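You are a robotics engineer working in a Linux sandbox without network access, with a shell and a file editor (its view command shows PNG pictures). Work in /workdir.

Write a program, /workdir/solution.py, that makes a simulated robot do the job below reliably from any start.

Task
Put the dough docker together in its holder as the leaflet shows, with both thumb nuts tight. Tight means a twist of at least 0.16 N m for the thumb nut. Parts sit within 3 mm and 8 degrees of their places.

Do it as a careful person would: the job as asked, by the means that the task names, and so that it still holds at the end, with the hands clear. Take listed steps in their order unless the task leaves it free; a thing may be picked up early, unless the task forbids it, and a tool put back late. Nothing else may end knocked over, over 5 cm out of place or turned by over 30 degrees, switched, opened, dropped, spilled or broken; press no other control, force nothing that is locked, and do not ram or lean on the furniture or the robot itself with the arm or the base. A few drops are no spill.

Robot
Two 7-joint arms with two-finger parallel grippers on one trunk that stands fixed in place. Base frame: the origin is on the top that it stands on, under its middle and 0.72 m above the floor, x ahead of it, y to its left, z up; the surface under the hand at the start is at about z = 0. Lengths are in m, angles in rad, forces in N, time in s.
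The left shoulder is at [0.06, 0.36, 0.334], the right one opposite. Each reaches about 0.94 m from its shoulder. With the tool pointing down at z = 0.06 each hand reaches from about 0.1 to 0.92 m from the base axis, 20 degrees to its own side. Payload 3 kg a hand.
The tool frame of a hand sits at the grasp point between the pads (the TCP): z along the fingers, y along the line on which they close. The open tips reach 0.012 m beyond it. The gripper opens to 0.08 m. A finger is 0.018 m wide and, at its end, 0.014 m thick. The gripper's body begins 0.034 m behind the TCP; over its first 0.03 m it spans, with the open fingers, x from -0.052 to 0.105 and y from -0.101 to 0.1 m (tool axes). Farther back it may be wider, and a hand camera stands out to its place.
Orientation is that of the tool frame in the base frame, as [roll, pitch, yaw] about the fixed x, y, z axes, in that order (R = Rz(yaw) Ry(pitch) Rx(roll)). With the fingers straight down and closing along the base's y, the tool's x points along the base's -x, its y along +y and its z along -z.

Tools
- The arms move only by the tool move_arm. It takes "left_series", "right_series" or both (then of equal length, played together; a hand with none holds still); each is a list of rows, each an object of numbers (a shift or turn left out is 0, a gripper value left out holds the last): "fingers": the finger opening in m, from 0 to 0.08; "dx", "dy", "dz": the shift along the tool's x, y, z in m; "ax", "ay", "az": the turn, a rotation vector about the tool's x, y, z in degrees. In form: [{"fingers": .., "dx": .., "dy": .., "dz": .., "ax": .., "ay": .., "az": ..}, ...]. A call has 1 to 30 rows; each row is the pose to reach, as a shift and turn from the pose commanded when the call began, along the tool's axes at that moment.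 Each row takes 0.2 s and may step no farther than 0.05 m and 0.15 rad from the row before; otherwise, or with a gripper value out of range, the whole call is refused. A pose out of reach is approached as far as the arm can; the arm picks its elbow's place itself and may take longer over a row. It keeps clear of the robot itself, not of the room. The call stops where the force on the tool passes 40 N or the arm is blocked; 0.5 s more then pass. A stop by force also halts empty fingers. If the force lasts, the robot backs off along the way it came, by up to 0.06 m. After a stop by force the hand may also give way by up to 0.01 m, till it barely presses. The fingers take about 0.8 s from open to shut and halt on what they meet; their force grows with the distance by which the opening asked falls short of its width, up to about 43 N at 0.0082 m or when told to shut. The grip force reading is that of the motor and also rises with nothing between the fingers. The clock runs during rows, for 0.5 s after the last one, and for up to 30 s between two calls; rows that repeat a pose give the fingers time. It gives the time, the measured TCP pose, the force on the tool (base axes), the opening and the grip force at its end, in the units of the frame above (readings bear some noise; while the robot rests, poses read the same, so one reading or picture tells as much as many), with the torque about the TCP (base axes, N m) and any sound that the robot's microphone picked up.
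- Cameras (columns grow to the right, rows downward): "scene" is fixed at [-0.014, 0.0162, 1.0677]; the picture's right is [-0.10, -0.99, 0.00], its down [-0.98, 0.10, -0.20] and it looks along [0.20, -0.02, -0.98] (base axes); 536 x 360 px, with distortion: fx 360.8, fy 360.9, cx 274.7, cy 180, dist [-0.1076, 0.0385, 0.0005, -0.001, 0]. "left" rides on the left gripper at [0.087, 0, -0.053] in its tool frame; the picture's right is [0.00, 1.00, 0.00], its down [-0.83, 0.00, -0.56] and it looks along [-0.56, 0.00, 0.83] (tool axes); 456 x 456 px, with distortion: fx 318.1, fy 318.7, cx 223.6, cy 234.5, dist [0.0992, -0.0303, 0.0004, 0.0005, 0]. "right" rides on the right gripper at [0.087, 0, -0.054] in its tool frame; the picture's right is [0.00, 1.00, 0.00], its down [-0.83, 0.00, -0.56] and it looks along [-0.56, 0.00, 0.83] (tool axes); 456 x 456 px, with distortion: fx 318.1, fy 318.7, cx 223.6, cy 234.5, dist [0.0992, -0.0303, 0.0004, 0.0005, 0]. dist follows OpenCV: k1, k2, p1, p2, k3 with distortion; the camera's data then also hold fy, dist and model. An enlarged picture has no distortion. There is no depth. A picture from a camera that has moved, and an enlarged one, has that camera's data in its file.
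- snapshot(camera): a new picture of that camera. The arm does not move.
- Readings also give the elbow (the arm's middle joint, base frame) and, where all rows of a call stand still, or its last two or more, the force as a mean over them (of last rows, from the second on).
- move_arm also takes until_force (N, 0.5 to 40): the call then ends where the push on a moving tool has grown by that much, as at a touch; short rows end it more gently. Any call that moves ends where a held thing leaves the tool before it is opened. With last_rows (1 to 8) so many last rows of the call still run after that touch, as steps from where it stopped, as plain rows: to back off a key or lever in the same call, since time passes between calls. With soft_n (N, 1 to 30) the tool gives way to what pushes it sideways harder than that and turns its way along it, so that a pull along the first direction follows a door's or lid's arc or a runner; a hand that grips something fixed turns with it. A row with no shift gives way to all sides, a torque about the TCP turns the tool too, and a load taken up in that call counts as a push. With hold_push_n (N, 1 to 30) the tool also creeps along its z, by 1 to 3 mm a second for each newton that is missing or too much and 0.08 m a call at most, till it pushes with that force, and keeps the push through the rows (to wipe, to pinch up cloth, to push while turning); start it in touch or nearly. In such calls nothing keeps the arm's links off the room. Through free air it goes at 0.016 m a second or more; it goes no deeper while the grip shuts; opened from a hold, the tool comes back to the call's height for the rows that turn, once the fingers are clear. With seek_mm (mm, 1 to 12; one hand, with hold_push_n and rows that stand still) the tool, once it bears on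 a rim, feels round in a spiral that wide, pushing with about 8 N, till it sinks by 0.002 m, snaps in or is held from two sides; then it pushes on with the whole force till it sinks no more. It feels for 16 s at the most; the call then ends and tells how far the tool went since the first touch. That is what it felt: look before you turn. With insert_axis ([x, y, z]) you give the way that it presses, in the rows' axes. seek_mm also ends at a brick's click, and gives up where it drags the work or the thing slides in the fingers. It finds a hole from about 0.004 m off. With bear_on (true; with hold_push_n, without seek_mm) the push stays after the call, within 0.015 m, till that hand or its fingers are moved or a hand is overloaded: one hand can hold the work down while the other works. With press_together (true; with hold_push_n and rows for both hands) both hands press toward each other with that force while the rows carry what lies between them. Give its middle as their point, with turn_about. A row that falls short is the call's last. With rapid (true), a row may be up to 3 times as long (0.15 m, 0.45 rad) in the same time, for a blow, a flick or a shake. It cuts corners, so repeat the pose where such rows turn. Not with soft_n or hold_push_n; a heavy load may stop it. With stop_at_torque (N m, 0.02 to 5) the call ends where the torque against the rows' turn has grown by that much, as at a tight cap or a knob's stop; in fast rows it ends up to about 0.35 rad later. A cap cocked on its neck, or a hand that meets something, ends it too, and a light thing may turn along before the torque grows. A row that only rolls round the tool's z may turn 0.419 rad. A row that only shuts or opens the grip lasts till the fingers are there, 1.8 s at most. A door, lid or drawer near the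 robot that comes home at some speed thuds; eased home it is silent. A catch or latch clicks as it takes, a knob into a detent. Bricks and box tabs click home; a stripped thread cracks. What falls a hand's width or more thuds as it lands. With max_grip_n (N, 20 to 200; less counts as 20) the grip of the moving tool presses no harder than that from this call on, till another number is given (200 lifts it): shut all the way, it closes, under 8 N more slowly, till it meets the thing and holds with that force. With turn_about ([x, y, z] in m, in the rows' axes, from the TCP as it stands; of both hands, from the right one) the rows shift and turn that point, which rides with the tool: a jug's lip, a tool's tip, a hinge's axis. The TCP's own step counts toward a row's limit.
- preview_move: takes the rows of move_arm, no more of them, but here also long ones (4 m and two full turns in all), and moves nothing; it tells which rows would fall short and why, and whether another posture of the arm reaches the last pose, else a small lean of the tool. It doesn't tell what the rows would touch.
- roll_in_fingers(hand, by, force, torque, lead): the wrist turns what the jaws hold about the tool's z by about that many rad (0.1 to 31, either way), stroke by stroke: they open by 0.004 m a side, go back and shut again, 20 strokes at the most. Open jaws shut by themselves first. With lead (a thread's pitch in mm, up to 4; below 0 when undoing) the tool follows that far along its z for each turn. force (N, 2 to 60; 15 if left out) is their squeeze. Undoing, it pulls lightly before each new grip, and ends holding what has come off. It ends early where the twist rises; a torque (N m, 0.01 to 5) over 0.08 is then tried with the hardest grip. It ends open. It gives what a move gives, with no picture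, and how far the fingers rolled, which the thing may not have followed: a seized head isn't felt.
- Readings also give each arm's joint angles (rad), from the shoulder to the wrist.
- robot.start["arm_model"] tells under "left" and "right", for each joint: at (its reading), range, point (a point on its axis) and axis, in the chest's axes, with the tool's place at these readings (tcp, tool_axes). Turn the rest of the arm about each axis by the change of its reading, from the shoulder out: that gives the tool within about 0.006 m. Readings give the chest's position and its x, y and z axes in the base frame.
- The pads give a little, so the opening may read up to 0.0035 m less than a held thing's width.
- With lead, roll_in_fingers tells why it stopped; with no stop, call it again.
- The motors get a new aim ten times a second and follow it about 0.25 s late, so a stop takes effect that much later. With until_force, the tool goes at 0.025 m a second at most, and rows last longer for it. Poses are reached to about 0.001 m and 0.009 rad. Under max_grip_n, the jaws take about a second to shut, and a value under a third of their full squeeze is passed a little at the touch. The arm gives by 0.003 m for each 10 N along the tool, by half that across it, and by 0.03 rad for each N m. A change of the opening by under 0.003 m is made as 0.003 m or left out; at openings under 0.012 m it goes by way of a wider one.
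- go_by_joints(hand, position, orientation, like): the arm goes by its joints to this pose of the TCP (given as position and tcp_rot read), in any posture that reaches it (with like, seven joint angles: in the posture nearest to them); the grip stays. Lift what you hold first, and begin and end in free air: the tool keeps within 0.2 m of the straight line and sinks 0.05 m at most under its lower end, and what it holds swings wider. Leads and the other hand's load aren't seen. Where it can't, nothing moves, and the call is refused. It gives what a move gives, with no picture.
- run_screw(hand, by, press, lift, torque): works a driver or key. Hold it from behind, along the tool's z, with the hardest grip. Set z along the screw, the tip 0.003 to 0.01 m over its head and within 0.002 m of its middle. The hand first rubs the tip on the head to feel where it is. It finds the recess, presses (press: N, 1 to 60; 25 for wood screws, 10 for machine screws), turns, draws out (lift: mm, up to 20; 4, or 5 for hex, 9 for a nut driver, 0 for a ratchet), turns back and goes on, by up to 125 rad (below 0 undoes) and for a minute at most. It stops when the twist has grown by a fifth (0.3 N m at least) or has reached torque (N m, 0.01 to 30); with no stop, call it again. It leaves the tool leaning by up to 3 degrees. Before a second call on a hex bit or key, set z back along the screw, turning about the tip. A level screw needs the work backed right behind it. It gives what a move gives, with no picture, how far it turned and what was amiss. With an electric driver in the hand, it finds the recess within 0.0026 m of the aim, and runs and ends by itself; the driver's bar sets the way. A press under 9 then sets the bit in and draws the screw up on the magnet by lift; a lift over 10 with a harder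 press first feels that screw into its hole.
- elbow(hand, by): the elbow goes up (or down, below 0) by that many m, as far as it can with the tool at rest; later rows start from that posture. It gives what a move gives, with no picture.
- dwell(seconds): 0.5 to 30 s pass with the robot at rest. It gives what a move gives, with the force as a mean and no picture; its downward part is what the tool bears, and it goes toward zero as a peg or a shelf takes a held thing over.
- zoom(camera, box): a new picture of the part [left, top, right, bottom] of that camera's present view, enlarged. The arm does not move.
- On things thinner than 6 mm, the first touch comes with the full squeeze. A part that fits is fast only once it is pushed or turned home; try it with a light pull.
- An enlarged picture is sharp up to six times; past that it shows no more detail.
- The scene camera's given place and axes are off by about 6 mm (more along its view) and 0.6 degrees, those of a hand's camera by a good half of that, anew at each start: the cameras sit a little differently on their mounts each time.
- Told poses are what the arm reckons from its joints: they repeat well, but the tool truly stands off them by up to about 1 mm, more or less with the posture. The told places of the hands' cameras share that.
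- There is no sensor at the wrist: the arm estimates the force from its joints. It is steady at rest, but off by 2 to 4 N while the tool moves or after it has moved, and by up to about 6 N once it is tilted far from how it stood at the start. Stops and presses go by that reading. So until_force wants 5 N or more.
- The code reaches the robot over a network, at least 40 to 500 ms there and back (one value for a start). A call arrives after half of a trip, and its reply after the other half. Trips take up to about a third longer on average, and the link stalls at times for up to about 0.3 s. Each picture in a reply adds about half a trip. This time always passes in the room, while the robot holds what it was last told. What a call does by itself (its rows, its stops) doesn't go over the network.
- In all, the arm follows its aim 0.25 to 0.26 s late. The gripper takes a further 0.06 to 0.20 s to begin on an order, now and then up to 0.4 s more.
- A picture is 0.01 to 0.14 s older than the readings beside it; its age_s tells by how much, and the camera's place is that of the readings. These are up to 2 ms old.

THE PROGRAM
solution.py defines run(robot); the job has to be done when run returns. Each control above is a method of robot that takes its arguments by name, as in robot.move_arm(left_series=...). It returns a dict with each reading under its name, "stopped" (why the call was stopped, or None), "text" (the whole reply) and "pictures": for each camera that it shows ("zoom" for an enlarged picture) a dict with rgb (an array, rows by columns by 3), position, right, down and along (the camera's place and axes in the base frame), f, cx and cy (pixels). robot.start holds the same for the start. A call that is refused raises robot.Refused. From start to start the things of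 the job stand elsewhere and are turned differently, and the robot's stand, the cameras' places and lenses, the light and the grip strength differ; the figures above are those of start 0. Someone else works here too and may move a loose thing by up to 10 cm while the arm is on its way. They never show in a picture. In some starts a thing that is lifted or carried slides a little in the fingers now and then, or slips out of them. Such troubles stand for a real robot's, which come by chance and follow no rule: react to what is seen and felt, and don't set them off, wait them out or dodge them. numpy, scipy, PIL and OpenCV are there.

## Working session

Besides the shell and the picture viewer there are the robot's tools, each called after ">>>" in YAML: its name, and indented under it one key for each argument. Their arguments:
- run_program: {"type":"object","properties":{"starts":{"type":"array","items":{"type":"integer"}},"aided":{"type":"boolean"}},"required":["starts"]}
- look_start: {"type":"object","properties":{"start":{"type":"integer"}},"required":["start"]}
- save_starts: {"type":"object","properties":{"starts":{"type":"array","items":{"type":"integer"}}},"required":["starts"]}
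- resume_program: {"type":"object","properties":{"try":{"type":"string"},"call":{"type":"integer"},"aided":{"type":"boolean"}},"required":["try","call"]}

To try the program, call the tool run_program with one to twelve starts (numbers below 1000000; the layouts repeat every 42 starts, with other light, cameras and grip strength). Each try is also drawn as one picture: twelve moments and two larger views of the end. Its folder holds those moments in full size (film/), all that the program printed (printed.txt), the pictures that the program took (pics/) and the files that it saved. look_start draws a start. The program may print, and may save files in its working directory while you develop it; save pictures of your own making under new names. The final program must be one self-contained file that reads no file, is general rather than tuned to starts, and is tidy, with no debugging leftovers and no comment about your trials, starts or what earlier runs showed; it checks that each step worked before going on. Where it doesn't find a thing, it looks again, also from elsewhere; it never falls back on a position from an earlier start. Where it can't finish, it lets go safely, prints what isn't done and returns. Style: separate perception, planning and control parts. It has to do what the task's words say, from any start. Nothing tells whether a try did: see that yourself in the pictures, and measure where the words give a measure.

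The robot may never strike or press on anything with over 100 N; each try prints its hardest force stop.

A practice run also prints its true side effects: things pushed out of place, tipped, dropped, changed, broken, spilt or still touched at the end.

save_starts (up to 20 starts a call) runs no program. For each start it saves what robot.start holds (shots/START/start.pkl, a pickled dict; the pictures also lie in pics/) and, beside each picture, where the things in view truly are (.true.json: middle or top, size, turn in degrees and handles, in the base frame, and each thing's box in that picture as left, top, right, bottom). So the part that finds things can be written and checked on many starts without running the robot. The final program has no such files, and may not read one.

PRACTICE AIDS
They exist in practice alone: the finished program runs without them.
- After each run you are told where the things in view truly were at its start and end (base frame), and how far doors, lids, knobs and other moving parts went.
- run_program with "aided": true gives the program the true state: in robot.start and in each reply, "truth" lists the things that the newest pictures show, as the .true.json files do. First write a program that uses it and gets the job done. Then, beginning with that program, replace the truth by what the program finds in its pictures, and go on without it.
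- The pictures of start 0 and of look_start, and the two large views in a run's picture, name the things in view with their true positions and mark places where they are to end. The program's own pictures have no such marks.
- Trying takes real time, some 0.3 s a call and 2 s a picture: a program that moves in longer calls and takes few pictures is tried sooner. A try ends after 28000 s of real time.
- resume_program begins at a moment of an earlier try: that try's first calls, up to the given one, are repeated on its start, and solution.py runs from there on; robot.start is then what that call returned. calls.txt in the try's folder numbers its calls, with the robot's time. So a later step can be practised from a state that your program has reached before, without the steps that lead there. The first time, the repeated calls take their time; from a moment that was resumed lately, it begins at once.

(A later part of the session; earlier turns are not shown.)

View /workdir/view/m.png

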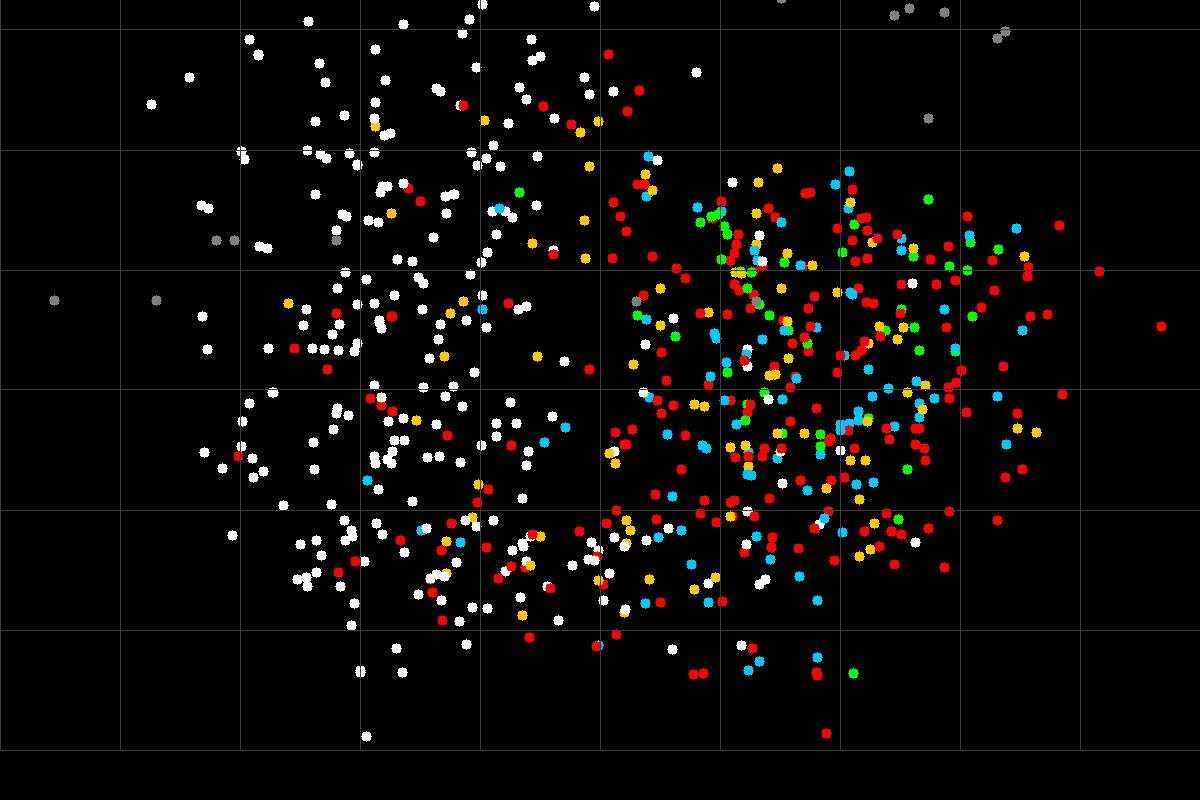

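```bash
cd /workdir && python3 -c "
import json
for i in (4,15,21,24,32,36):
    for t in json.load(open(f'shots/{i}/pics/000_scene.true.json'))['things']:
        if t['name'] not in ('pin wheel','red spacer','brass collar','thumb nut','side plate'): print(i,t)
import cv2,numpy as np
ids=[15,16,18,19,20,21,25,27,32,36,38,41]
ims=[cv2.imread(f'shots/{i}/pics/000_scene.png') for i in ids]
cv2.imwrite('view/m.png',np.vstack([np.hstack(ims[r*3:r*3+3]) for r in range(4)]))
"
```

```text
4 {'name': 'docker leaflet', 'centre': [0.612, -0.245, 0.12], 'size': [0.42, 0.178, 0.239], 'yaw': -93.0, 'tilt': 0, 'foot_top_z': [0.0, 0.239], 'box': [132, 124, 245, 232]}
4 {'name': 'oil cruet', 'centre': [0.425, 0.32, 0.063], 'size': [0.048, 0.048, 0.126], 'yaw': -85.0, 'tilt': 0, 'foot_top_z': [0.0, 0.126], 'box': [134, 238, 173, 315]}
4 {'name': 'docker frame', 'centre': [0.374, -0.03, 0.086], 'size': [0.028, 0.215, 0.153], 'yaw': -90.0, 'tilt': 0, 'foot_top_z': [0.01, 0.163], 'box': [204, 176, 288, 236]}
15 {'name': 'docker frame', 'centre': [0.374, -0.13, 0.086], 'size': [0.028, 0.215, 0.153], 'yaw': -90.0, 'tilt': 0, 'foot_top_z': [0.01, 0.163], 'box': [276, 177, 338, 223]}
15 {'name': 'docker leaflet', 'centre': [0.599, -0.338, 0.12], 'size': [0.42, 0.178, 0.239], 'yaw': -90.0, 'tilt': 0, 'foot_top_z': [0.0, 0.239], 'box': [343, 146, 475, 274]}
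21 {'name': 'docker leaflet', 'centre': [0.526, -0.274, 0.12], 'size': [0.42, 0.178, 0.239], 'yaw': -86.0, 'tilt': 0, 'foot_top_z': [0.0, 0.239], 'box': [248, 80, 354, 174]}
21 {'name': 'oil cruet', 'centre': [0.375, 0.37, 0.063], 'size': [0.048, 0.048, 0.126], 'yaw': -85.0, 'tilt': 0, 'foot_top_z': [0.0, 0.126], 'box': [130, 202, 157, 239]}
21 {'name': 'vinegar cruet', 'centre': [0.375, 0.455, 0.063], 'size': [0.048, 0.048, 0.126], 'yaw': -94.0, 'tilt': 0, 'foot_top_z': [0.0, 0.126], 'box': [95, 198, 124, 252]}
24 {'name': 'docker leaflet', 'centre': [0.593, -0.331, 0.12], 'size': [0.42, 0.178, 0.239], 'yaw': -84.0, 'tilt': 0, 'foot_top_z': [0.0, 0.239], 'box': [335, 145, 475, 306]}
24 {'name': 'docker frame', 'centre': [0.374, -0.03, 0.086], 'size': [0.028, 0.215, 0.153], 'yaw': -90.0, 'tilt': 0, 'foot_top_z': [0.01, 0.163], 'box': [261, 165, 327, 210]}
32 {'name': 'oil cruet', 'centre': [0.425, 0.22, 0.063], 'size': [0.048, 0.048, 0.126], 'yaw': -85.0, 'tilt': 0, 'foot_top_z': [0.0, 0.126], 'box': [178, 159, 200, 205]}
32 {'name': 'vinegar cruet', 'centre': [0.425, 0.305, 0.063], 'size': [0.048, 0.048, 0.126], 'yaw': -94.0, 'tilt': 0, 'foot_top_z': [0.0, 0.126], 'box': [171, 153, 189, 196]}
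36 {'name': 'oil cruet', 'centre': [0.425, 0.32, 0.063], 'size': [0.048, 0.048, 0.126], 'yaw': -85.0, 'tilt': 0, 'foot_top_z': [0.0, 0.126]}
36 {'name': 'docker leaflet', 'centre': [0.615, -0.287, 0.12], 'size': [0.42, 0.178, 0.239], 'yaw': -89.0, 'tilt': 0, 'foot_top_z': [0.0, 0.239], 'box': [180, 36, 303, 169]}
36 {'name': 'docker frame', 'centre': [0.374, -0.03, 0.086], 'size': [0.028, 0.215, 0.153], 'yaw': -90.0, 'tilt': 0, 'foot_top_z': [0.01, 0.163], 'box': [217, 169, 275, 227]}
```

View /workdir/view/m.png

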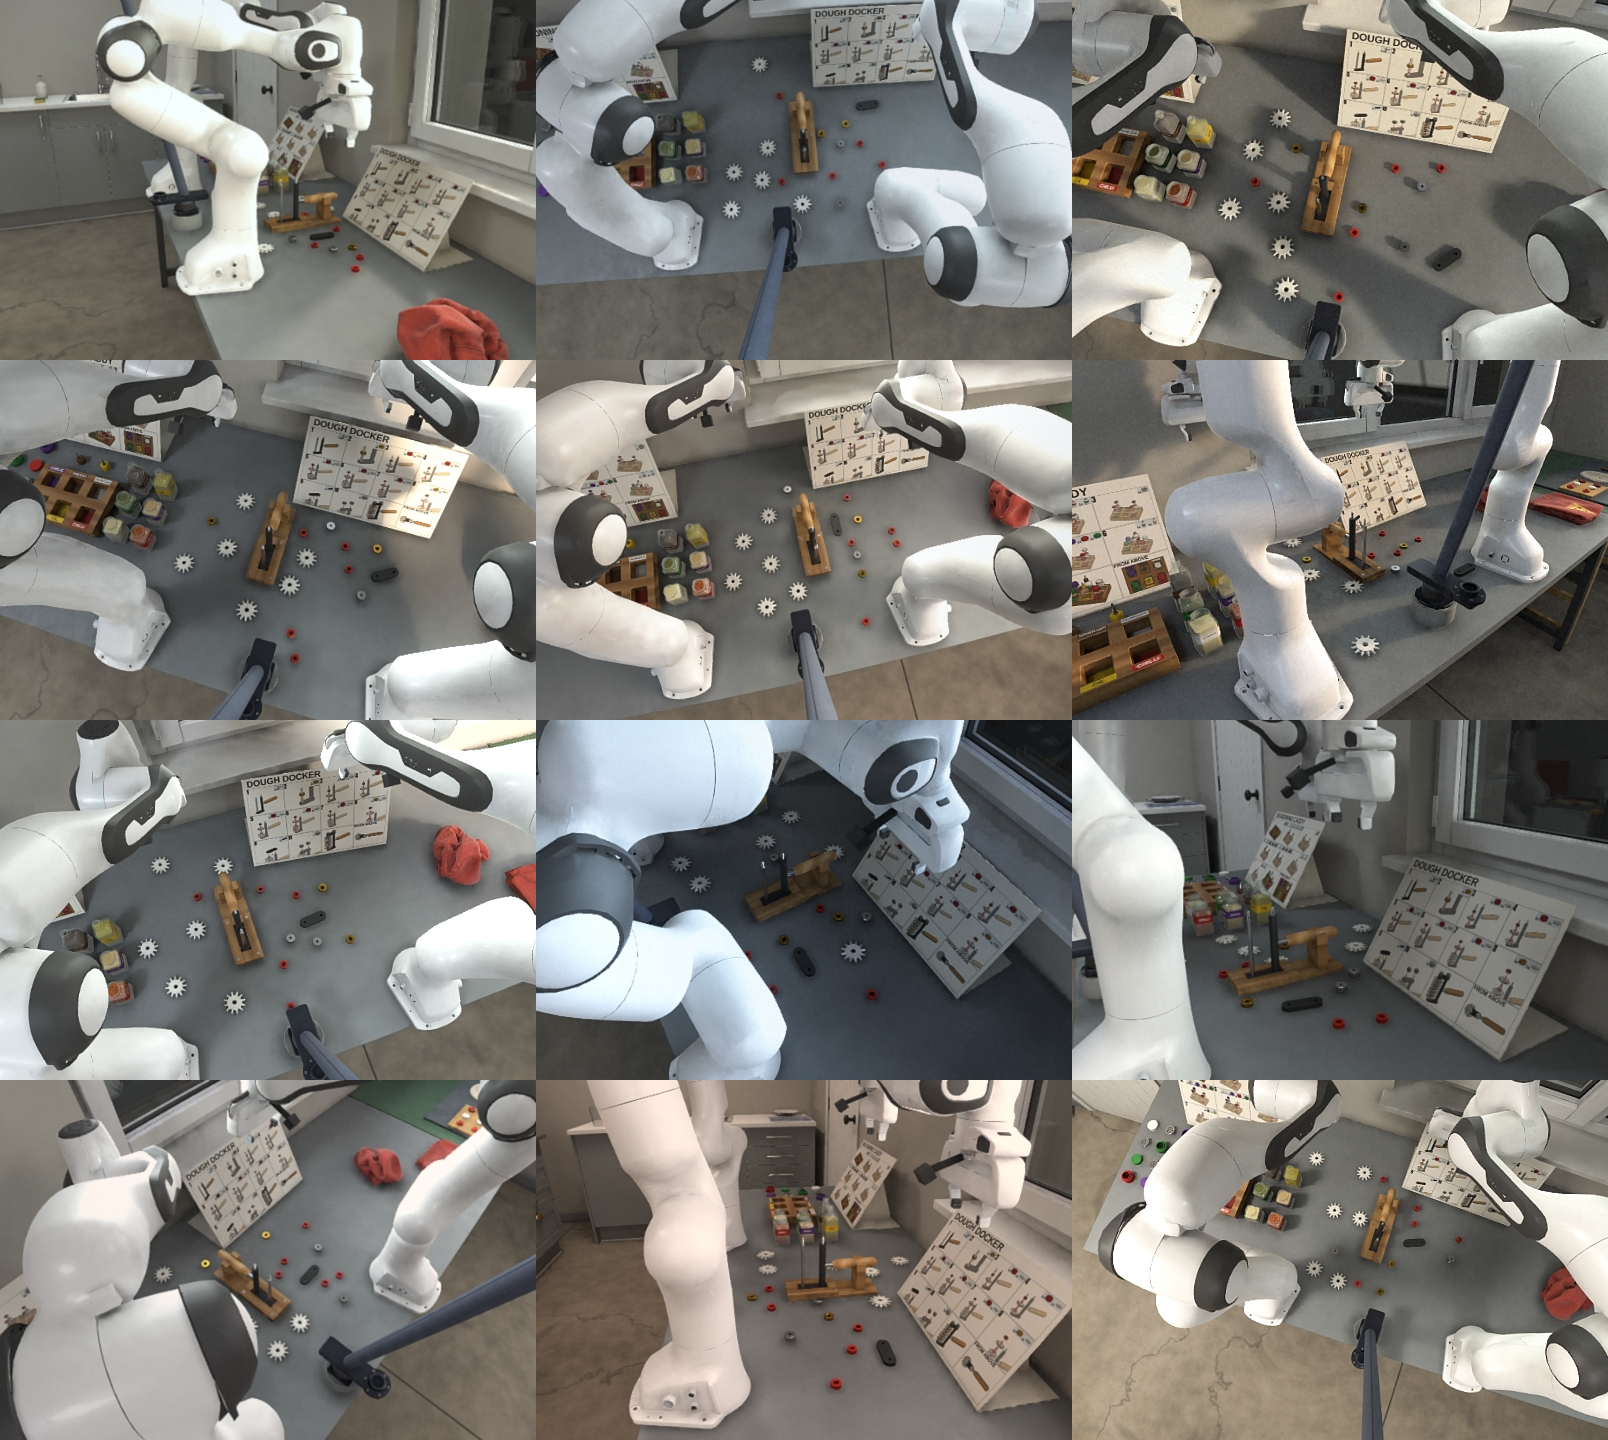

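```bash
cd /workdir && cat > explib.py <<'E'
import numpy as np, cv2, time, pickle
from scipy.spatial.transform import Rotation as Rot
def pose(r,h): return np.array(r[h+'_position'],float), Rot.from_euler('xyz',r[h+'_tcp_rot']).as_matrix()
def down(yaw=0.,tilt=0.):
    return Rot.from_euler('z',yaw,degrees=True).as_matrix()@np.diag([-1.,1,-1])@Rot.from_euler('y',tilt,degrees=True).as_matrix()
class X:
    def __init__(s,robot): s.robot=robot; s.r=robot.start; s.n=0
    def rows(s,h,p,R,step=0.045,astep=0.14,fingers=None):
        p0,R0=pose(s.r,h)
        d=R0.T@(np.array(p)-p0); rv=Rot.from_matrix(R0.T@R).as_rotvec()
        n=int(max(1,np.ceil(np.linalg.norm(d)/step),np.ceil(np.linalg.norm(rv)/astep)))
        out=[]
        for i in range(1,n+1):
            a=np.degrees(rv)*i/n; q=d*i/n
            row=dict(dx=q[0],dy=q[1],dz=q[2],ax=a[0],ay=a[1],az=a[2])
            if fingers is not None: row['fingers']=fingers
            out.append({k:float(v) for k,v in row.items()})
        return out
    def go(s,h,p,R=None,fingers=None,step=0.045,**kw):
        if R is None: R=pose(s.r,h)[1]
        while True:
            rows=s.rows(h,p,R,fingers=fingers,step=step)
            t=time.time()
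            s.r=s.robot.move_arm(**{h+'_series':rows[:30]},**kw)
            if len(rows)<=30 or s.r['stopped']: break
        q,Q=pose(s.r,h)
        print('go',h,np.round(p,4),'err',np.round((q-p)*1000,1),np.round(np.degrees(Rot.from_matrix(Q@R.T).as_rotvec()),2),'stop',s.r['stopped'],'t',s.r['time_s'],'F',s.r[h+'_wrist_force'],'w',s.r[h+'_grip_width'],'q',s.r[h+'_joint angles'],'real %.1f'%(time.time()-t),list(s.r['pictures']))
        return s.r
    def look(s,h,target,dist,yaw,elev):
        R=down(yaw,0)
        # camera axis is 34 deg off the tool's z
        R=down(yaw,elev)
        c=np.array([0.087,0,-0.053]); a=np.array([-0.56,0,0.828])
        return s.go(h,np.array(target)-R@(c+a*dist),R)
    def keep(s,name,pic):
        pickle.dump(dict(pic={k:v for k,v in pic.items()},r={k:v for k,v in s.r.items() if k!='pictures'}),open(name+'.pkl','wb'))
        cv2.imwrite(name+'.png',np.asarray(pic['rgb'])[:,:,::-1])
    def snap(s,h,name):
        s.r=s.robot.snapshot(camera=h); s.keep(name,s.r['pictures'][h])
    def zoom(s,h,box,name):
        t=time.time()
        r=s.robot.zoom(camera=h,box=[int(b) for b in box]); 
        p=r['pictures']['zoom']
        print('zoom',name,box,{k:(v.shape if k=='rgb' else v) for k,v in p.items()},'real %.1f'%(time.time()-t))
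        s.keep(name,p)
        return r
E
cat explib.py > solution.py; cat >> solution.py <<'E'
def run(robot):
    x=X(robot)
    print(robot.start.keys())
    print(robot.start.get('truth'))
    r=x.go('right',[0.40,-0.20,0.25],down(0,-10))
    print(r['text']); print(r.keys())
    r=x.zoom('right',[0,0,456,456],'z0')
    print(r['text'],r.keys())
    x.zoom('right',[0,100,228,328],'z1')
    x.zoom('right',[228,100,456,328],'z2')
    x.go('right',[0.36,-0.20,0.25],down(0,0))
    x.zoom('right',[0,0,456,456],'z3')
    x.look('right',[0.33,0.02,0.08],0.3,90,-20)
    x.zoom('right',[0,0,456,456],'z4')
    x.snap('right','s4')
    print(x.r['text'])
E
```

```text
(no output)
```

>>> run_program:
  starts: [0]
  aided: true

```text
start 0: the program ran to its end; ended at 9 s after 9 calls; force stops 0; side effects: none; picture: runs/005_start0/film.png
truly, at the start (base frame, m): brass collar middle [0.154, 0.058, 0.005], turned 38.0 degrees; pin wheel middle [0.239, 0.174, 0.005], turned 106.0 degrees; red spacer middle [0.131, 0.14, 0.005], turned -85.0 degrees; pin wheel middle [0.136, 0.244, 0.005], turned 179.0 degrees; red spacer middle [0.372, 0.076, 0.005], turned 97.0 degrees; pin wheel middle [0.326, 0.142, 0.005], turned -2.0 degrees; red spacer middle [0.409, -0.275, 0.005], turned 20.0 degrees; pin wheel middle [0.407, -0.135, 0.005], turned 64.0 degrees; red spacer middle [0.094, 0.059, 0.005], turned 17.0 degrees; pin wheel middle [0.463, 0.122, 0.005], turned -86.0 degrees; red spacer middle [0.227, -0.338, 0.005], turned -142.0 degrees; pin wheel middle [0.243, 0.29, 0.005], turned 68.0 degrees; brass collar middle [0.134, -0.079, 0.005], turned 123.0 degrees; side plate middle [0.315, -0.106, 0.005], turned 147.0 degrees; thumb nut middle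 [0.193, -0.187, 0.008], turned -100.0 degrees; thumb nut middle [0.251, -0.089, 0.008], turned -168.0 degrees
truly, at the end (base frame, m): brass collar middle [0.154, 0.058, 0.005], turned 38.0 degrees; pin wheel middle [0.239, 0.174, 0.005], turned 106.0 degrees; red spacer middle [0.131, 0.14, 0.005], turned -85.0 degrees; pin wheel middle [0.136, 0.244, 0.005], turned 179.0 degrees; red spacer middle [0.372, 0.076, 0.005], turned 97.0 degrees; pin wheel middle [0.326, 0.142, 0.005], turned -2.0 degrees; pin wheel middle [0.407, -0.135, 0.005], turned 64.0 degrees; red spacer middle [0.094, 0.059, 0.005], turned 17.0 degrees; pin wheel middle [0.463, 0.122, 0.005], turned -86.0 degrees; red spacer middle [0.227, -0.338, 0.005], turned -142.0 degrees; pin wheel middle [0.243, 0.29, 0.005], turned 68.0 degrees; brass collar middle [0.134, -0.079, 0.005], turned 123.0 degrees; side plate middle [0.315, -0.106, 0.005], turned 147.0 degrees; thumb nut middle [0.193, -0.187, 0.008], turned -100.0 degrees; thumb nut middle [0.251, -0.089, 0.008], turned -168.0 degrees; docker frame middle [0.324, 0.02, 0.086], turned -90.0 degrees
, 0.0, 0.0], [0.0, 1.0, 0.0], [0.0, 0.0, 1.0]]
dict_keys(['stopped', 'text', 'time_s', 'left_position', 'left_tcp_rot', 'left_wrist_force', 'left_moment', 'left_grip_width', 'left_grip_force', 'left_joint angles', 'left_elbow', 'right_position', 'right_tcp_rot', 'right_wrist_force', 'right_moment', 'right_grip_width', 'right_grip_force', 'right_joint angles', 'right_elbow', "right joints allow a turn about the tool's z of", 'chest position', 'chest axes', 'truth', 'pictures'])
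zoom z0 [0, 0, 456, 456] {'position': array([ 0.3057, -0.1997,  0.2884]), 'right': array([ 0.0027,  1.    , -0.002 ]), 'down': array([ 7.185e-01, -6.000e-04,  6.956e-01]), 'along': array([ 0.6956, -0.0033, -0.7185]), 'f': 330.9, 'cx': 224.0, 'cy': 234.2, 'age_s': 0.082, 'rgb': (456, 456, 3)} real 1.1
1.04 times; it has an f, cx and cy of its own dict_keys(['stopped', 'text', '1.04 times; it has an f, cx and cy of its own', 'truth', 'pictures'])
zoom z1 [0, 100, 228, 328] {'position': array([ 0.3057, -0.1997,  0.2883]), 'right': array([ 0.0026,  1.    , -0.002 ]), 'down': array([ 7.185e-01, -5.000e-04,  6.956e-01]), 'along': array([ 0.6956, -0.0033, -0.7185]), 'f': 645.7, 'cx': 442.0, 'cy': 268.1, 'age_s': 0.082, 'rgb': (456, 456, 3)} real 1.0
zoom z2 [228, 100, 456, 328] {'position': array([ 0.3057, -0.1996,  0.2883]), 'right': array([ 0.0026,  1.    , -0.002 ]), 'down': array([ 7.185e-01, -5.000e-04,  6.956e-01]), 'along': array([ 0.6956, -0.0033, -0.7185]), 'f': 645.7, 'cx': -2.7, 'cy': 268.1, 'age_s': 0.073, 'rgb': (456, 456, 3)} real 0.9
go right [ 0.36 -0.2   0.25] err [0.6 0.8 0.4] [ 0.09 -0.11  0.21] stop None t 4.3 F [0.9, 1.1, 0.0] w 0.0799 q [0.358, -0.543, 0.143, 2.826, 0.099, 0.853, 0.412] real 1.0 []
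zoom z3 [0, 0, 456, 456] {'position': array([ 0.2741, -0.1989,  0.3047]), 'right': array([-4.3e-03,  1.0e+00, -4.0e-04]), 'down': array([0.8267, 0.0038, 0.5625]), 'along': array([ 0.5626,  0.002 , -0.8267]), 'f': 330.9, 'cx': 224.0, 'cy': 234.2, 'age_s': 0.079, 'rgb': (456, 456, 3)} real 1.1
go right [ 0.33   -0.1229  0.2359] err [-0.4 -0.9 -0. ] [-0.29 -0.09 -0.16] stop None t 8.6 F [0.9, -1.6, -0.3] w 0.0799 q [0.946, -0.557, -0.339, 2.939, 0.19, 0.531, -1.087] real 4.1 []
zoom z4 [0, 0, 456, 456] {'position': array([ 0.3295, -0.2227,  0.2581]), 'right': array([-1.    ,  0.0028, -0.0011]), 'down': array([8.000e-04, 5.908e-01, 8.069e-01]), 'along': array([ 0.0029,  0.8069, -0.5908]), 'f': 330.9, 'cx': 224.0, 'cy': 234.2, 'age_s': 0.071, 'rgb': (456, 456, 3)} real 2.6
taken
```

```bash
cd /workdir && ls -R runs/005_start0 | head -60; cat runs/005_start0/calls.txt; tail -n +3 runs/005_start0/printed.txt | head -30 | cut -c1-400; python3 -c "
import cv2,numpy as np
d='runs/005_start0/'
ims=[cv2.imread(d+n+'.png')[::-1,::-1] for n in ['z0','z2','z1','z3','z4','s4']]
cv2.imwrite('view/m.png',np.vstack([np.hstack(ims[r*3:r*3+3]) for r in range(2)]))
"
```

```text
runs/005_start0:
calls.txt
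film
film.png
pics
printed.txt
s4.pkl
s4.png
solution.py
z0.pkl
z0.png
z1.pkl
z1.png
z2.pkl
z2.png
z3.pkl
z3.png
z4.pkl
z4.png

runs/005_start0/film:
00_0s.png
01_0s.png
02_0s.png
03_9s.png
04_9s.png
05_9s.png
06_9s.png
07_9s.png
08_9s.png
09_9s.png
10_9s.png
11_9s.png

runs/005_start0/pics:
000_left.json
000_left.png
000_right.json
000_right.png
000_scene.json
000_scene.png
002_zoom.json
002_zoom.png
003_zoom.json
003_zoom.png
004_zoom.json
004_zoom.png
006_zoom.json
006_zoom.png
009_zoom.json
009_zoom.png
010_right.json
010_right.png
1 2.2 s move_arm
2 2.3 s zoom
3 2.6 s zoom
4 2.9 s zoom
5 4.3 s move_arm
6 4.6 s zoom
7 8.6 s move_arm
8 8.7 s zoom
9 9.0 s snapshot
go right [ 0.4  -0.2   0.25] err [-0.1 -0.5 -0.2] [-0.03  0.09 -0.21] stop None t 2.2 F [-0.8, 0.6, -0.4] w 0.0799 q [0.297, -0.492, 0.18, 2.836, 0.014, 0.635, 0.456] real 1.9 []
time_s: 2.2
left_position: [0.6296, 0.2058, 0.3468]
left_tcp_rot: [-3.141, -0.002, -3.14]
left_wrist_force: [-0.2, -0.1, -0.3]
left_moment: [-0.02, -0.02, -0.01]
left_grip_width: 0.0799
left_grip_force: 0.1
left_joint angles: [0.185, 0.117, 0.084, 1.881, -0.01, 1.143, 0.274]
left_elbow: [0.175, 0.331, 0.6379]
right_position: [0.3999, -0.2005, 0.2498]
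right_tcp_rot: [-3.141, 0.173, 3.138]
right_wrist_force: [-0.8, 0.6, -0.4]
right_moment: [-0.18, -0.14, 0.28]
right_grip_width: 0.0799
right_grip_force: 0.1
right_joint angles: [0.297, -0.492, 0.18, 2.836, 0.014, 0.635, 0.456]
right_elbow: [-0.0191, -0.3691, 0.651]
right joints allow a turn about the tool's z of: [2.443, -4.887]
chest position: [-0.0001, 0.0, 0.334]
chest axes: [[1.0, 0.0, 0.0], [0.0, 1.0, 0.0], [0.0, 0.0, 1.0]]
dict_keys(['stopped', 'text', 'time_s', 'left_position', 'left_tcp_rot', 'left_wrist_force', 'left_moment', 'left_grip_width', 'left_grip_force', 'left_joint angles', 'left_elbow', 'right_position', 'right_tcp_rot', 'right_wrist_force', 'right_moment', 'right_grip_width', 'right_grip_force', 'right_joint angles', 'right_elbow', "right joints allow a turn about the tool's z of", 'chest position', '
zoom z0 [0, 0, 456, 456] {'position': array([ 0.3057, -0.1997,  0.2884]), 'right': array([ 0.0027,  1.    , -0.002 ]), 'down': array([ 7.185e-01, -6.000e-04,  6.956e-01]), 'along': array([ 0.6956, -0.0033, -0.7185]), 'f': 330.9, 'cx': 224.0, 'cy': 234.2, 'age_s': 0.082, 'rgb': (456, 456, 3)} real 1.1
1.04 times; it has an f, cx and cy of its own dict_keys(['stopped', 'text', '1.04 times; it has an f, cx and cy of its own', 'truth', 'pictures'])
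zoom z1 [0, 100, 228, 328] {'position': array([ 0.3057, -0.1997,  0.2883]), 'right': array([ 0.0026,  1.    , -0.002 ]), 'down': array([ 7.185e-01, -5.000e-04,  6.956e-01]), 'along': array([ 0.6956, -0.0033, -0.7185]), 'f': 645.7, 'cx': 442.0, 'cy': 268.1, 'age_s': 0.082, 'rgb': (456, 456, 3)} real 1.0
zoom z2 [228, 100, 456, 328] {'position': array([ 0.3057, -0.1996,  0.2883]), 'right': array([ 0.0026,  1.    , -0.002 ]), 'down': array([ 7.185e-01, -5.000e-04,  6.956e-01]), 'along': array([ 0.6956, -0.0033, -0.7185]), 'f': 645.7, 'cx': -2.7, 'cy': 268.1, 'age_s': 0.073, 'rgb': (456, 456, 3)} real 0.9
go right [ 0.36 -0.2   0.25] err [0.6 0.8 0.4] [ 0.09 -0.11  0.21] stop None t 4.3 F [0.9, 1.1, 0.0] w 0.0799 q [0.358, -0.543, 0.143, 2.826, 0.099, 0.853, 0.412] real 1.0 []
zoom z3 [0, 0, 456, 456] {'position': array([ 0.2741, -0.1989,  0.3047]), 'right': array([-4.3e-03,  1.0e+00, -4.0e-04]), 'down': array([0.8267, 0.0038, 0.5625]), 'along': array([ 0.5626,  0.002 , -0.8267]), 'f': 330.9, 'cx': 224.0, 'cy': 234.2, 'age_s': 0.079, 'rgb': (456, 456, 3)} real 1.1
go right [ 0.33   -0.1229  0.2359] err [-0.4 -0.9 -0. ] [-0.29 -0.09 -0.16] stop None t 8.6 F [0.9, -1.6, -0.3] w 0.0799 q [0.946, -0.557, -0.339, 2.939, 0.19, 0.531, -1.087] real 4.1 []
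zoom z4 [0, 0, 456, 456] {'position': array([ 0.3295, -0.2227,  0.2581]), 'right': array([-1.    ,  0.0028, -0.0011]), 'down': array([8.000e-04, 5.908e-01, 8.069e-01]), 'along': array([ 0.0029,  0.8069, -0.5908]), 'f': 330.9, 'cx': 224.0, 'cy': 234.2, 'age_s': 0.071, 'rgb': (456, 456, 3)} real 2.6
```

View /workdir/view/m.png

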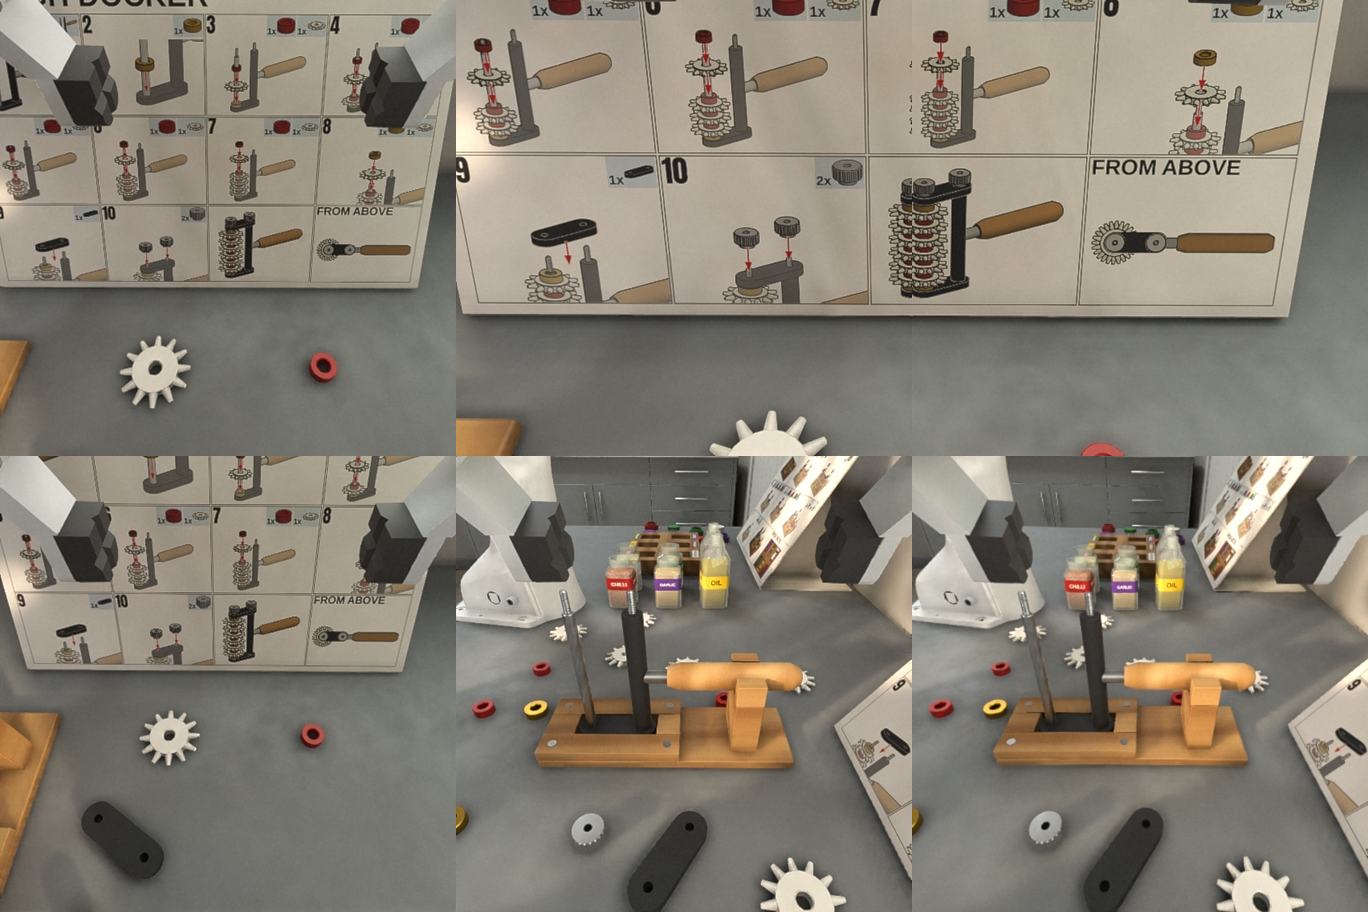

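```bash
cd /workdir && cat explib.py > solution.py; cat >> solution.py <<'E'
def proj(pic,P):
    d=np.array(P)-pic['position']
    z=d@pic['along']
    return np.array([pic['cx']+pic['f']*(d@pic['right'])/z,pic['cy']+pic['f']*(d@pic['down'])/z])
def campic(x,h):
    p,R=pose(x.r,h)
    return dict(position=p+R@[0.087,0,-0.054],right=R@[0,1,0],down=R@[-0.828,0,-0.561],along=R@[-0.561,0,0.828],f=318.1,cx=223.6,cy=234.5)
def zat(x,h,P,half,name):
    u=proj(campic(x,h),P)
    u=np.clip(u,half,456-half)
    x.zoom(h,[u[0]-half,u[1]-half,u[0]+half,u[1]+half],name)
def run(robot):
    x=X(robot)
    x.go('right',[0.36,-0.25,0.33],down(0,-10))
    x.zoom('right',[0,0,456,456],'L0')
    pic=campic(x,'right')
    k=0
    for i in range(3):
        for j in range(3):
            x.zoom('right',[40+125*j,100+90*i,40+125*j+130,100+90*i+130],'L%d%d'%(i,j))
    x.go('right',[0.27,-0.08,0.2],down(90,-45))
    x.zoom('right',[0,0,456,456],'F0')
    zat(x,'right',[0.228,0.02,0.15],40,'F1')
    zat(x,'right',[0.28,0.02,0.15],40,'F2')
    zat(x,'right',[0.25,0.02,0.02],70,'F3')
    for n,P in dict(nut=[0.251,-0.089,0.008],plate=[0.315,-0.106,0.005],wheel=[0.407,-0.135,0.005],spacer=[0.409,-0.275,0.005],collar=[0.134,-0.079,0.005]).items():
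        x.go('right',np.array(P)+[0,0,0.2],down(90 if n in('nut','plate','collar') else 0,0))
        x.go('right',np.array(P)+[0,0,0.045])
        zat(x,'right',P,{'plate':100,'wheel':80}.get(n,40),n+'_a')
        x.go('right',np.array(P)+[0,0,0.2])
E
```

```text
(no output)
```

>>> run_program:
  starts: [0]
  aided: true

```text
start 0: the program ran to its end; ended at 40 s after 36 calls; force stops 0; side effects: none; picture: runs/006_start0/film.png
truly, at the start (base frame, m): brass collar middle [0.154, 0.058, 0.005], turned 38.0 degrees; pin wheel middle [0.239, 0.174, 0.005], turned 106.0 degrees; red spacer middle [0.131, 0.14, 0.005], turned -85.0 degrees; pin wheel middle [0.136, 0.244, 0.005], turned 179.0 degrees; red spacer middle [0.372, 0.076, 0.005], turned 97.0 degrees; pin wheel middle [0.326, 0.142, 0.005], turned -2.0 degrees; red spacer middle [0.409, -0.275, 0.005], turned 20.0 degrees; pin wheel middle [0.407, -0.135, 0.005], turned 64.0 degrees; red spacer middle [0.094, 0.059, 0.005], turned 17.0 degrees; pin wheel middle [0.463, 0.122, 0.005], turned -86.0 degrees; red spacer middle [0.227, -0.338, 0.005], turned -142.0 degrees; pin wheel middle [0.243, 0.29, 0.005], turned 68.0 degrees; brass collar middle [0.134, -0.079, 0.005], turned 123.0 degrees; side plate middle [0.315, -0.106, 0.005], turned 147.0 degrees; thumb nut middle [0.193, -0.187, 0.008], turned -100.0 degrees; thumb nut middle [0.251, -0.089, 0.008], turned -168.0 degrees
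truly, at the end (base frame, m): brass collar middle [0.154, 0.058, 0.005], turned 38.0 degrees; pin wheel middle [0.239, 0.174, 0.005], turned 106.0 degrees; red spacer middle [0.131, 0.14, 0.005], turned -85.0 degrees; pin wheel middle [0.136, 0.244, 0.005], turned 179.0 degrees; red spacer middle [0.372, 0.076, 0.005], turned 97.0 degrees; pin wheel middle [0.326, 0.142, 0.005], turned -2.0 degrees; red spacer middle [0.409, -0.275, 0.005], turned 20.0 degrees; pin wheel middle [0.407, -0.135, 0.005], turned 64.0 degrees; red spacer middle [0.094, 0.059, 0.005], turned 17.0 degrees; pin wheel middle [0.463, 0.122, 0.005], turned -86.0 degrees; red spacer middle [0.227, -0.338, 0.005], turned -142.0 degrees; pin wheel middle [0.243, 0.29, 0.005], turned 68.0 degrees; brass collar middle [0.134, -0.079, 0.005], turned 123.0 degrees; side plate middle [0.315, -0.106, 0.005], turned 147.0 degrees; thumb nut middle [0.251, -0.089, 0.008], turned -168.0 degrees; docker frame middle [0.324, 0.02, 0.086], turned -90.0 degrees
.float64(143.3307226470929), np.float64(193.2865806601851), np.float64(303.3307226470929), np.float64(353.2865806601851)] {'position': array([ 0.3209, -0.1338,  0.1052]), 'right': array([ 0.0025,  1.    , -0.0097]), 'down': array([0.8296, 0.0034, 0.5583]), 'along': array([ 0.5583, -0.0094, -0.8296]), 'f': 913.4, 'cx': 229.6, 'cy': 119.8, 'age_s': 0.065, 'rgb': (456, 456, 3)} real 1.0
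go right [ 0.407 -0.135  0.205] err [-1.1 -0.9 -0.2] [ 0.11 -0.17 -0.11] stop None t 26.6 F [0.1, 0.9, -0.7] w 0.0799 q [-0.792, -0.918, 1.377, 2.569, 1.031, 1.129, -0.157] real 1.3 []
go right [ 0.409 -0.275  0.205] err [ 0.2 -0.3 -0.3] [ 0.09  0.23 -0.09] stop None t 28.3 F [-0.3, 0.8, -0.3] w 0.0799 q [-0.899, -0.876, 1.22, 2.74, 0.972, 1.066, -0.464] real 1.2 []
go right [ 0.409 -0.275  0.05 ] err [ 0.4  0.3 -0.3] [-0.06  0.    0.07] stop None t 29.8 F [-1.4, 0.5, -0.1] w 0.0799 q [-1.412, -0.744, 1.957, 2.684, 1.412, 0.691, -0.705] real 1.2 []
zoom spacer_a [np.float64(182.8031971987533), np.float64(234.7033407531727), np.float64(262.8031971987533), np.float64(314.7033407531727)] {'position': array([ 0.323 , -0.2743,  0.1044]), 'right': array([ 6.0e-04,  1.0e+00, -2.4e-03]), 'down': array([0.8292, 0.0009, 0.5589]), 'along': array([ 0.5589, -0.0024, -0.8292]), 'f': 1814.9, 'cx': 237.0, 'cy': 4.2, 'age_s': 0.078, 'rgb': (456, 456, 3)} real 1.3
go right [ 0.409 -0.275  0.205] err [-0.7 -0.1  1. ] [ 0.06 -0.23 -0.13] stop None t 31.5 F [1.6, 1.1, 0.9] w 0.0799 q [-0.878, -0.857, 1.203, 2.747, 0.953, 1.049, -0.45] real 1.2 []
go right [ 0.134 -0.079  0.205] err [-0.4 -1.2 -0.1] [-0.11  0.09  0.27] stop None t 34.6 F [-0.8, -0.9, 0.1] w 0.0799 q [0.363, -1.145, 1.121, 2.934, 1.047, 1.246, -1.014] real 2.8 []
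go right [ 0.134 -0.079  0.05 ] err [ 0.  -0.5 -0.3] [-0.06 -0.18 -0.17] stop None t 37.1 F [0.7, 0.3, -0.1] w 0.0799 q [-0.637, -0.248, 2.274, 2.909, 1.194, 0.201, -1.108] real 2.6 []
zoom collar_a [np.float64(183.77083315685977), np.float64(236.28143671998998), np.float64(263.7708331568598), np.float64(316.28143671999)] {'position': array([ 0.1342, -0.1652,  0.1046]), 'right': array([-1.0e+00, -1.7e-03, -2.0e-04]), 'down': array([-0.0016,  0.8301,  0.5576]), 'along': array([-7.000e-04,  5.576e-01, -8.301e-01]), 'f': 1816.8, 'cx': 231.3, 'cy': -7.2, 'age_s': 0.092, 'rgb': (456, 456, 3)} real 1.3
go right [ 0.134 -0.079  0.205] err [ 0.5  0.1 -0.1] [0.34 0.13 0.23] stop None t 39.8 F [-0.9, -0.3, 0.5] w 0.0799 q [0.586, -0.86, 0.89, 2.971, 0.796, 0.974, -0.831] real 1.8 []
```

```bash
cd /workdir && cat > mont.py <<'E'
import sys,cv2,numpy as np,os
def mont(paths,cols,out='view/m.png',flip=True,size=None,label=True):
    ims=[]
    for p in paths:
        im=cv2.imread(p) if isinstance(p,str) else p
        if flip: im=im[::-1,::-1]
        im=np.ascontiguousarray(im)
        if size: im=cv2.resize(im,(size,int(size*im.shape[0]/im.shape[1])),interpolation=cv2.INTER_AREA if size<im.shape[1] else cv2.INTER_CUBIC)
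        if label and isinstance(p,str): cv2.putText(im,os.path.basename(p)[:-4],(3,14),0,0.5,(0,255,255),1)
        ims.append(im)
    H=max(i.shape[0] for i in ims); W=max(i.shape[1] for i in ims)
    ims=[np.pad(i,((0,H-i.shape[0]),(0,W-i.shape[1]),(0,0))) for i in ims]
    while len(ims)%cols: ims.append(np.zeros_like(ims[0]))
    cv2.imwrite(out,np.vstack([np.hstack(ims[r*cols:r*cols+cols]) for r in range(len(ims)//cols)]))
if __name__=='__main__':
    d=sys.argv[1]; cols=int(sys.argv[2])
    mont([os.path.join(d,n+'.png') for n in sys.argv[3:]],cols,size=int(os.environ.get('SZ',0)) or None,flip=not os.environ.get('NF'))
E
grep '^go' runs/006_start0/printed.txt | cut -c1-200; python3 mont.py runs/006_start0 3 L22 L21 L20 L12 L11 L10 L02 L01 L00; cp view/m.png view/m2.png;  python3 mont.py runs/006_start0 3 F0 F1 F2 F3 nut_a plate_a wheel_a spacer_a collar_a
```

```text
go right [ 0.36 -0.25  0.33] err [ 0.6  0.5 -0.1] [ 0.09  0.2  -0.01] stop None t 2.4 F [-1.4, 0.0, 0.3] w 0.0799 q [0.272, -0.855, 0.106, 2.85, 0.028, 0.983, 0.335] real 2.0 []
go right [ 0.27 -0.08  0.2 ] err [ 46.1 -83.9  65.4] [-13.72  13.54 -43.12] stop None t 8.8 F [0.6, -1.3, -0.6] w 0.0799 q [-0.459, -1.662, 1.07, 3.032, 1.567, 1.611, -1.077] real 3.1 []
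go right [ 0.251 -0.089  0.208] err [-1.4 -0.9 -1.5] [-0.    0.03  0.1 ] stop None t 12.0 F [-0.6, -0.6, 1.1] w 0.0799 q [-0.267, -1.412, 1.283, 2.787, 1.248, 1.518, -1.501] real 2.2 []
go right [ 0.251 -0.089  0.053] err [0.  0.2 0.3] [-0.    0.17  0.  ] stop None t 13.8 F [-0.2, -0.1, -1.8] w 0.0799 q [-0.431, -1.169, 1.824, 2.763, 1.649, 1.108, -1.592] real 2.9 []
go right [ 0.251 -0.089  0.208] err [ 0.  -0.7  0.4] [ 0.23 -0.17 -0.  ] stop None t 15.6 F [-0.6, 1.4, 1.3] w 0.0799 q [-0.208, -1.223, 1.244, 2.798, 1.154, 1.349, -1.447] real 2.0 []
go right [ 0.315 -0.106  0.205] err [0.4 0.3 0.4] [-0.11 -0.02  0.1 ] stop None t 16.8 F [0.0, 0.0, 0.1] w 0.0799 q [-0.459, -1.131, 1.295, 2.714, 1.136, 1.281, -1.6] real 1.5 []
go right [ 0.315 -0.106  0.05 ] err [-0.7 -0.3 -0.9] [-0.06 -0.07  0.  ] stop None t 18.4 F [0.2, 1.0, 0.3] w 0.0799 q [-0.777, -0.929, 1.895, 2.679, 1.515, 0.862, -1.756] real 1.9 []
go right [ 0.315 -0.106  0.205] err [0.2 0.  0.5] [ 0.17 -0.11  0.  ] stop None t 20.3 F [1.4, 0.7, -0.2] w 0.0799 q [-0.4, -0.984, 1.258, 2.73, 1.049, 1.152, -1.543] real 1.9 []
go right [ 0.407 -0.135  0.205] err [-0.1  0.6 -0.3] [-0.38  0.23 -0.32] stop None t 23.4 F [0.7, 1.2, 0.1] w 0.0799 q [-0.829, -1.052, 1.391, 2.552, 1.121, 1.241, -0.204] real 3.7 []
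go right [ 0.407 -0.135  0.05 ] err [0.6 0.5 0.4] [-0.11  0.06  0.23] stop None t 24.9 F [-1.0, 0.3, 0.0] w 0.0799 q [-1.127, -0.955, 1.929, 2.52, 1.422, 0.883, -0.333] real 2.4 []
go right [ 0.407 -0.135  0.205] err [-1.1 -0.9 -0.2] [ 0.11 -0.17 -0.11] stop None t 26.6 F [0.1, 0.9, -0.7] w 0.0799 q [-0.792, -0.918, 1.377, 2.569, 1.031, 1.129, -0.157] real 1.3 []
go right [ 0.409 -0.275  0.205] err [ 0.2 -0.3 -0.3] [ 0.09  0.23 -0.09] stop None t 28.3 F [-0.3, 0.8, -0.3] w 0.0799 q [-0.899, -0.876, 1.22, 2.74, 0.972, 1.066, -0.464] real 1.2 []
go right [ 0.409 -0.275  0.05 ] err [ 0.4  0.3 -0.3] [-0.06  0.    0.07] stop None t 29.8 F [-1.4, 0.5, -0.1] w 0.0799 q [-1.412, -0.744, 1.957, 2.684, 1.412, 0.691, -0.705] real 1.2 []
go right [ 0.409 -0.275  0.205] err [-0.7 -0.1  1. ] [ 0.06 -0.23 -0.13] stop None t 31.5 F [1.6, 1.1, 0.9] w 0.0799 q [-0.878, -0.857, 1.203, 2.747, 0.953, 1.049, -0.45] real 1.2 []
go right [ 0.134 -0.079  0.205] err [-0.4 -1.2 -0.1] [-0.11  0.09  0.27] stop None t 34.6 F [-0.8, -0.9, 0.1] w 0.0799 q [0.363, -1.145, 1.121, 2.934, 1.047, 1.246, -1.014] real 2.8 []
go right [ 0.134 -0.079  0.05 ] err [ 0.  -0.5 -0.3] [-0.06 -0.18 -0.17] stop None t 37.1 F [0.7, 0.3, -0.1] w 0.0799 q [-0.637, -0.248, 2.274, 2.909, 1.194, 0.201, -1.108] real 2.6 []
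go right [ 0.134 -0.079  0.205] err [ 0.5  0.1 -0.1] [0.34 0.13 0.23] stop None t 39.8 F [-0.9, -0.3, 0.5] w 0.0799 q [0.586, -0.86, 0.89, 2.971, 0.796, 0.974, -0.831] real 1.8 []
```

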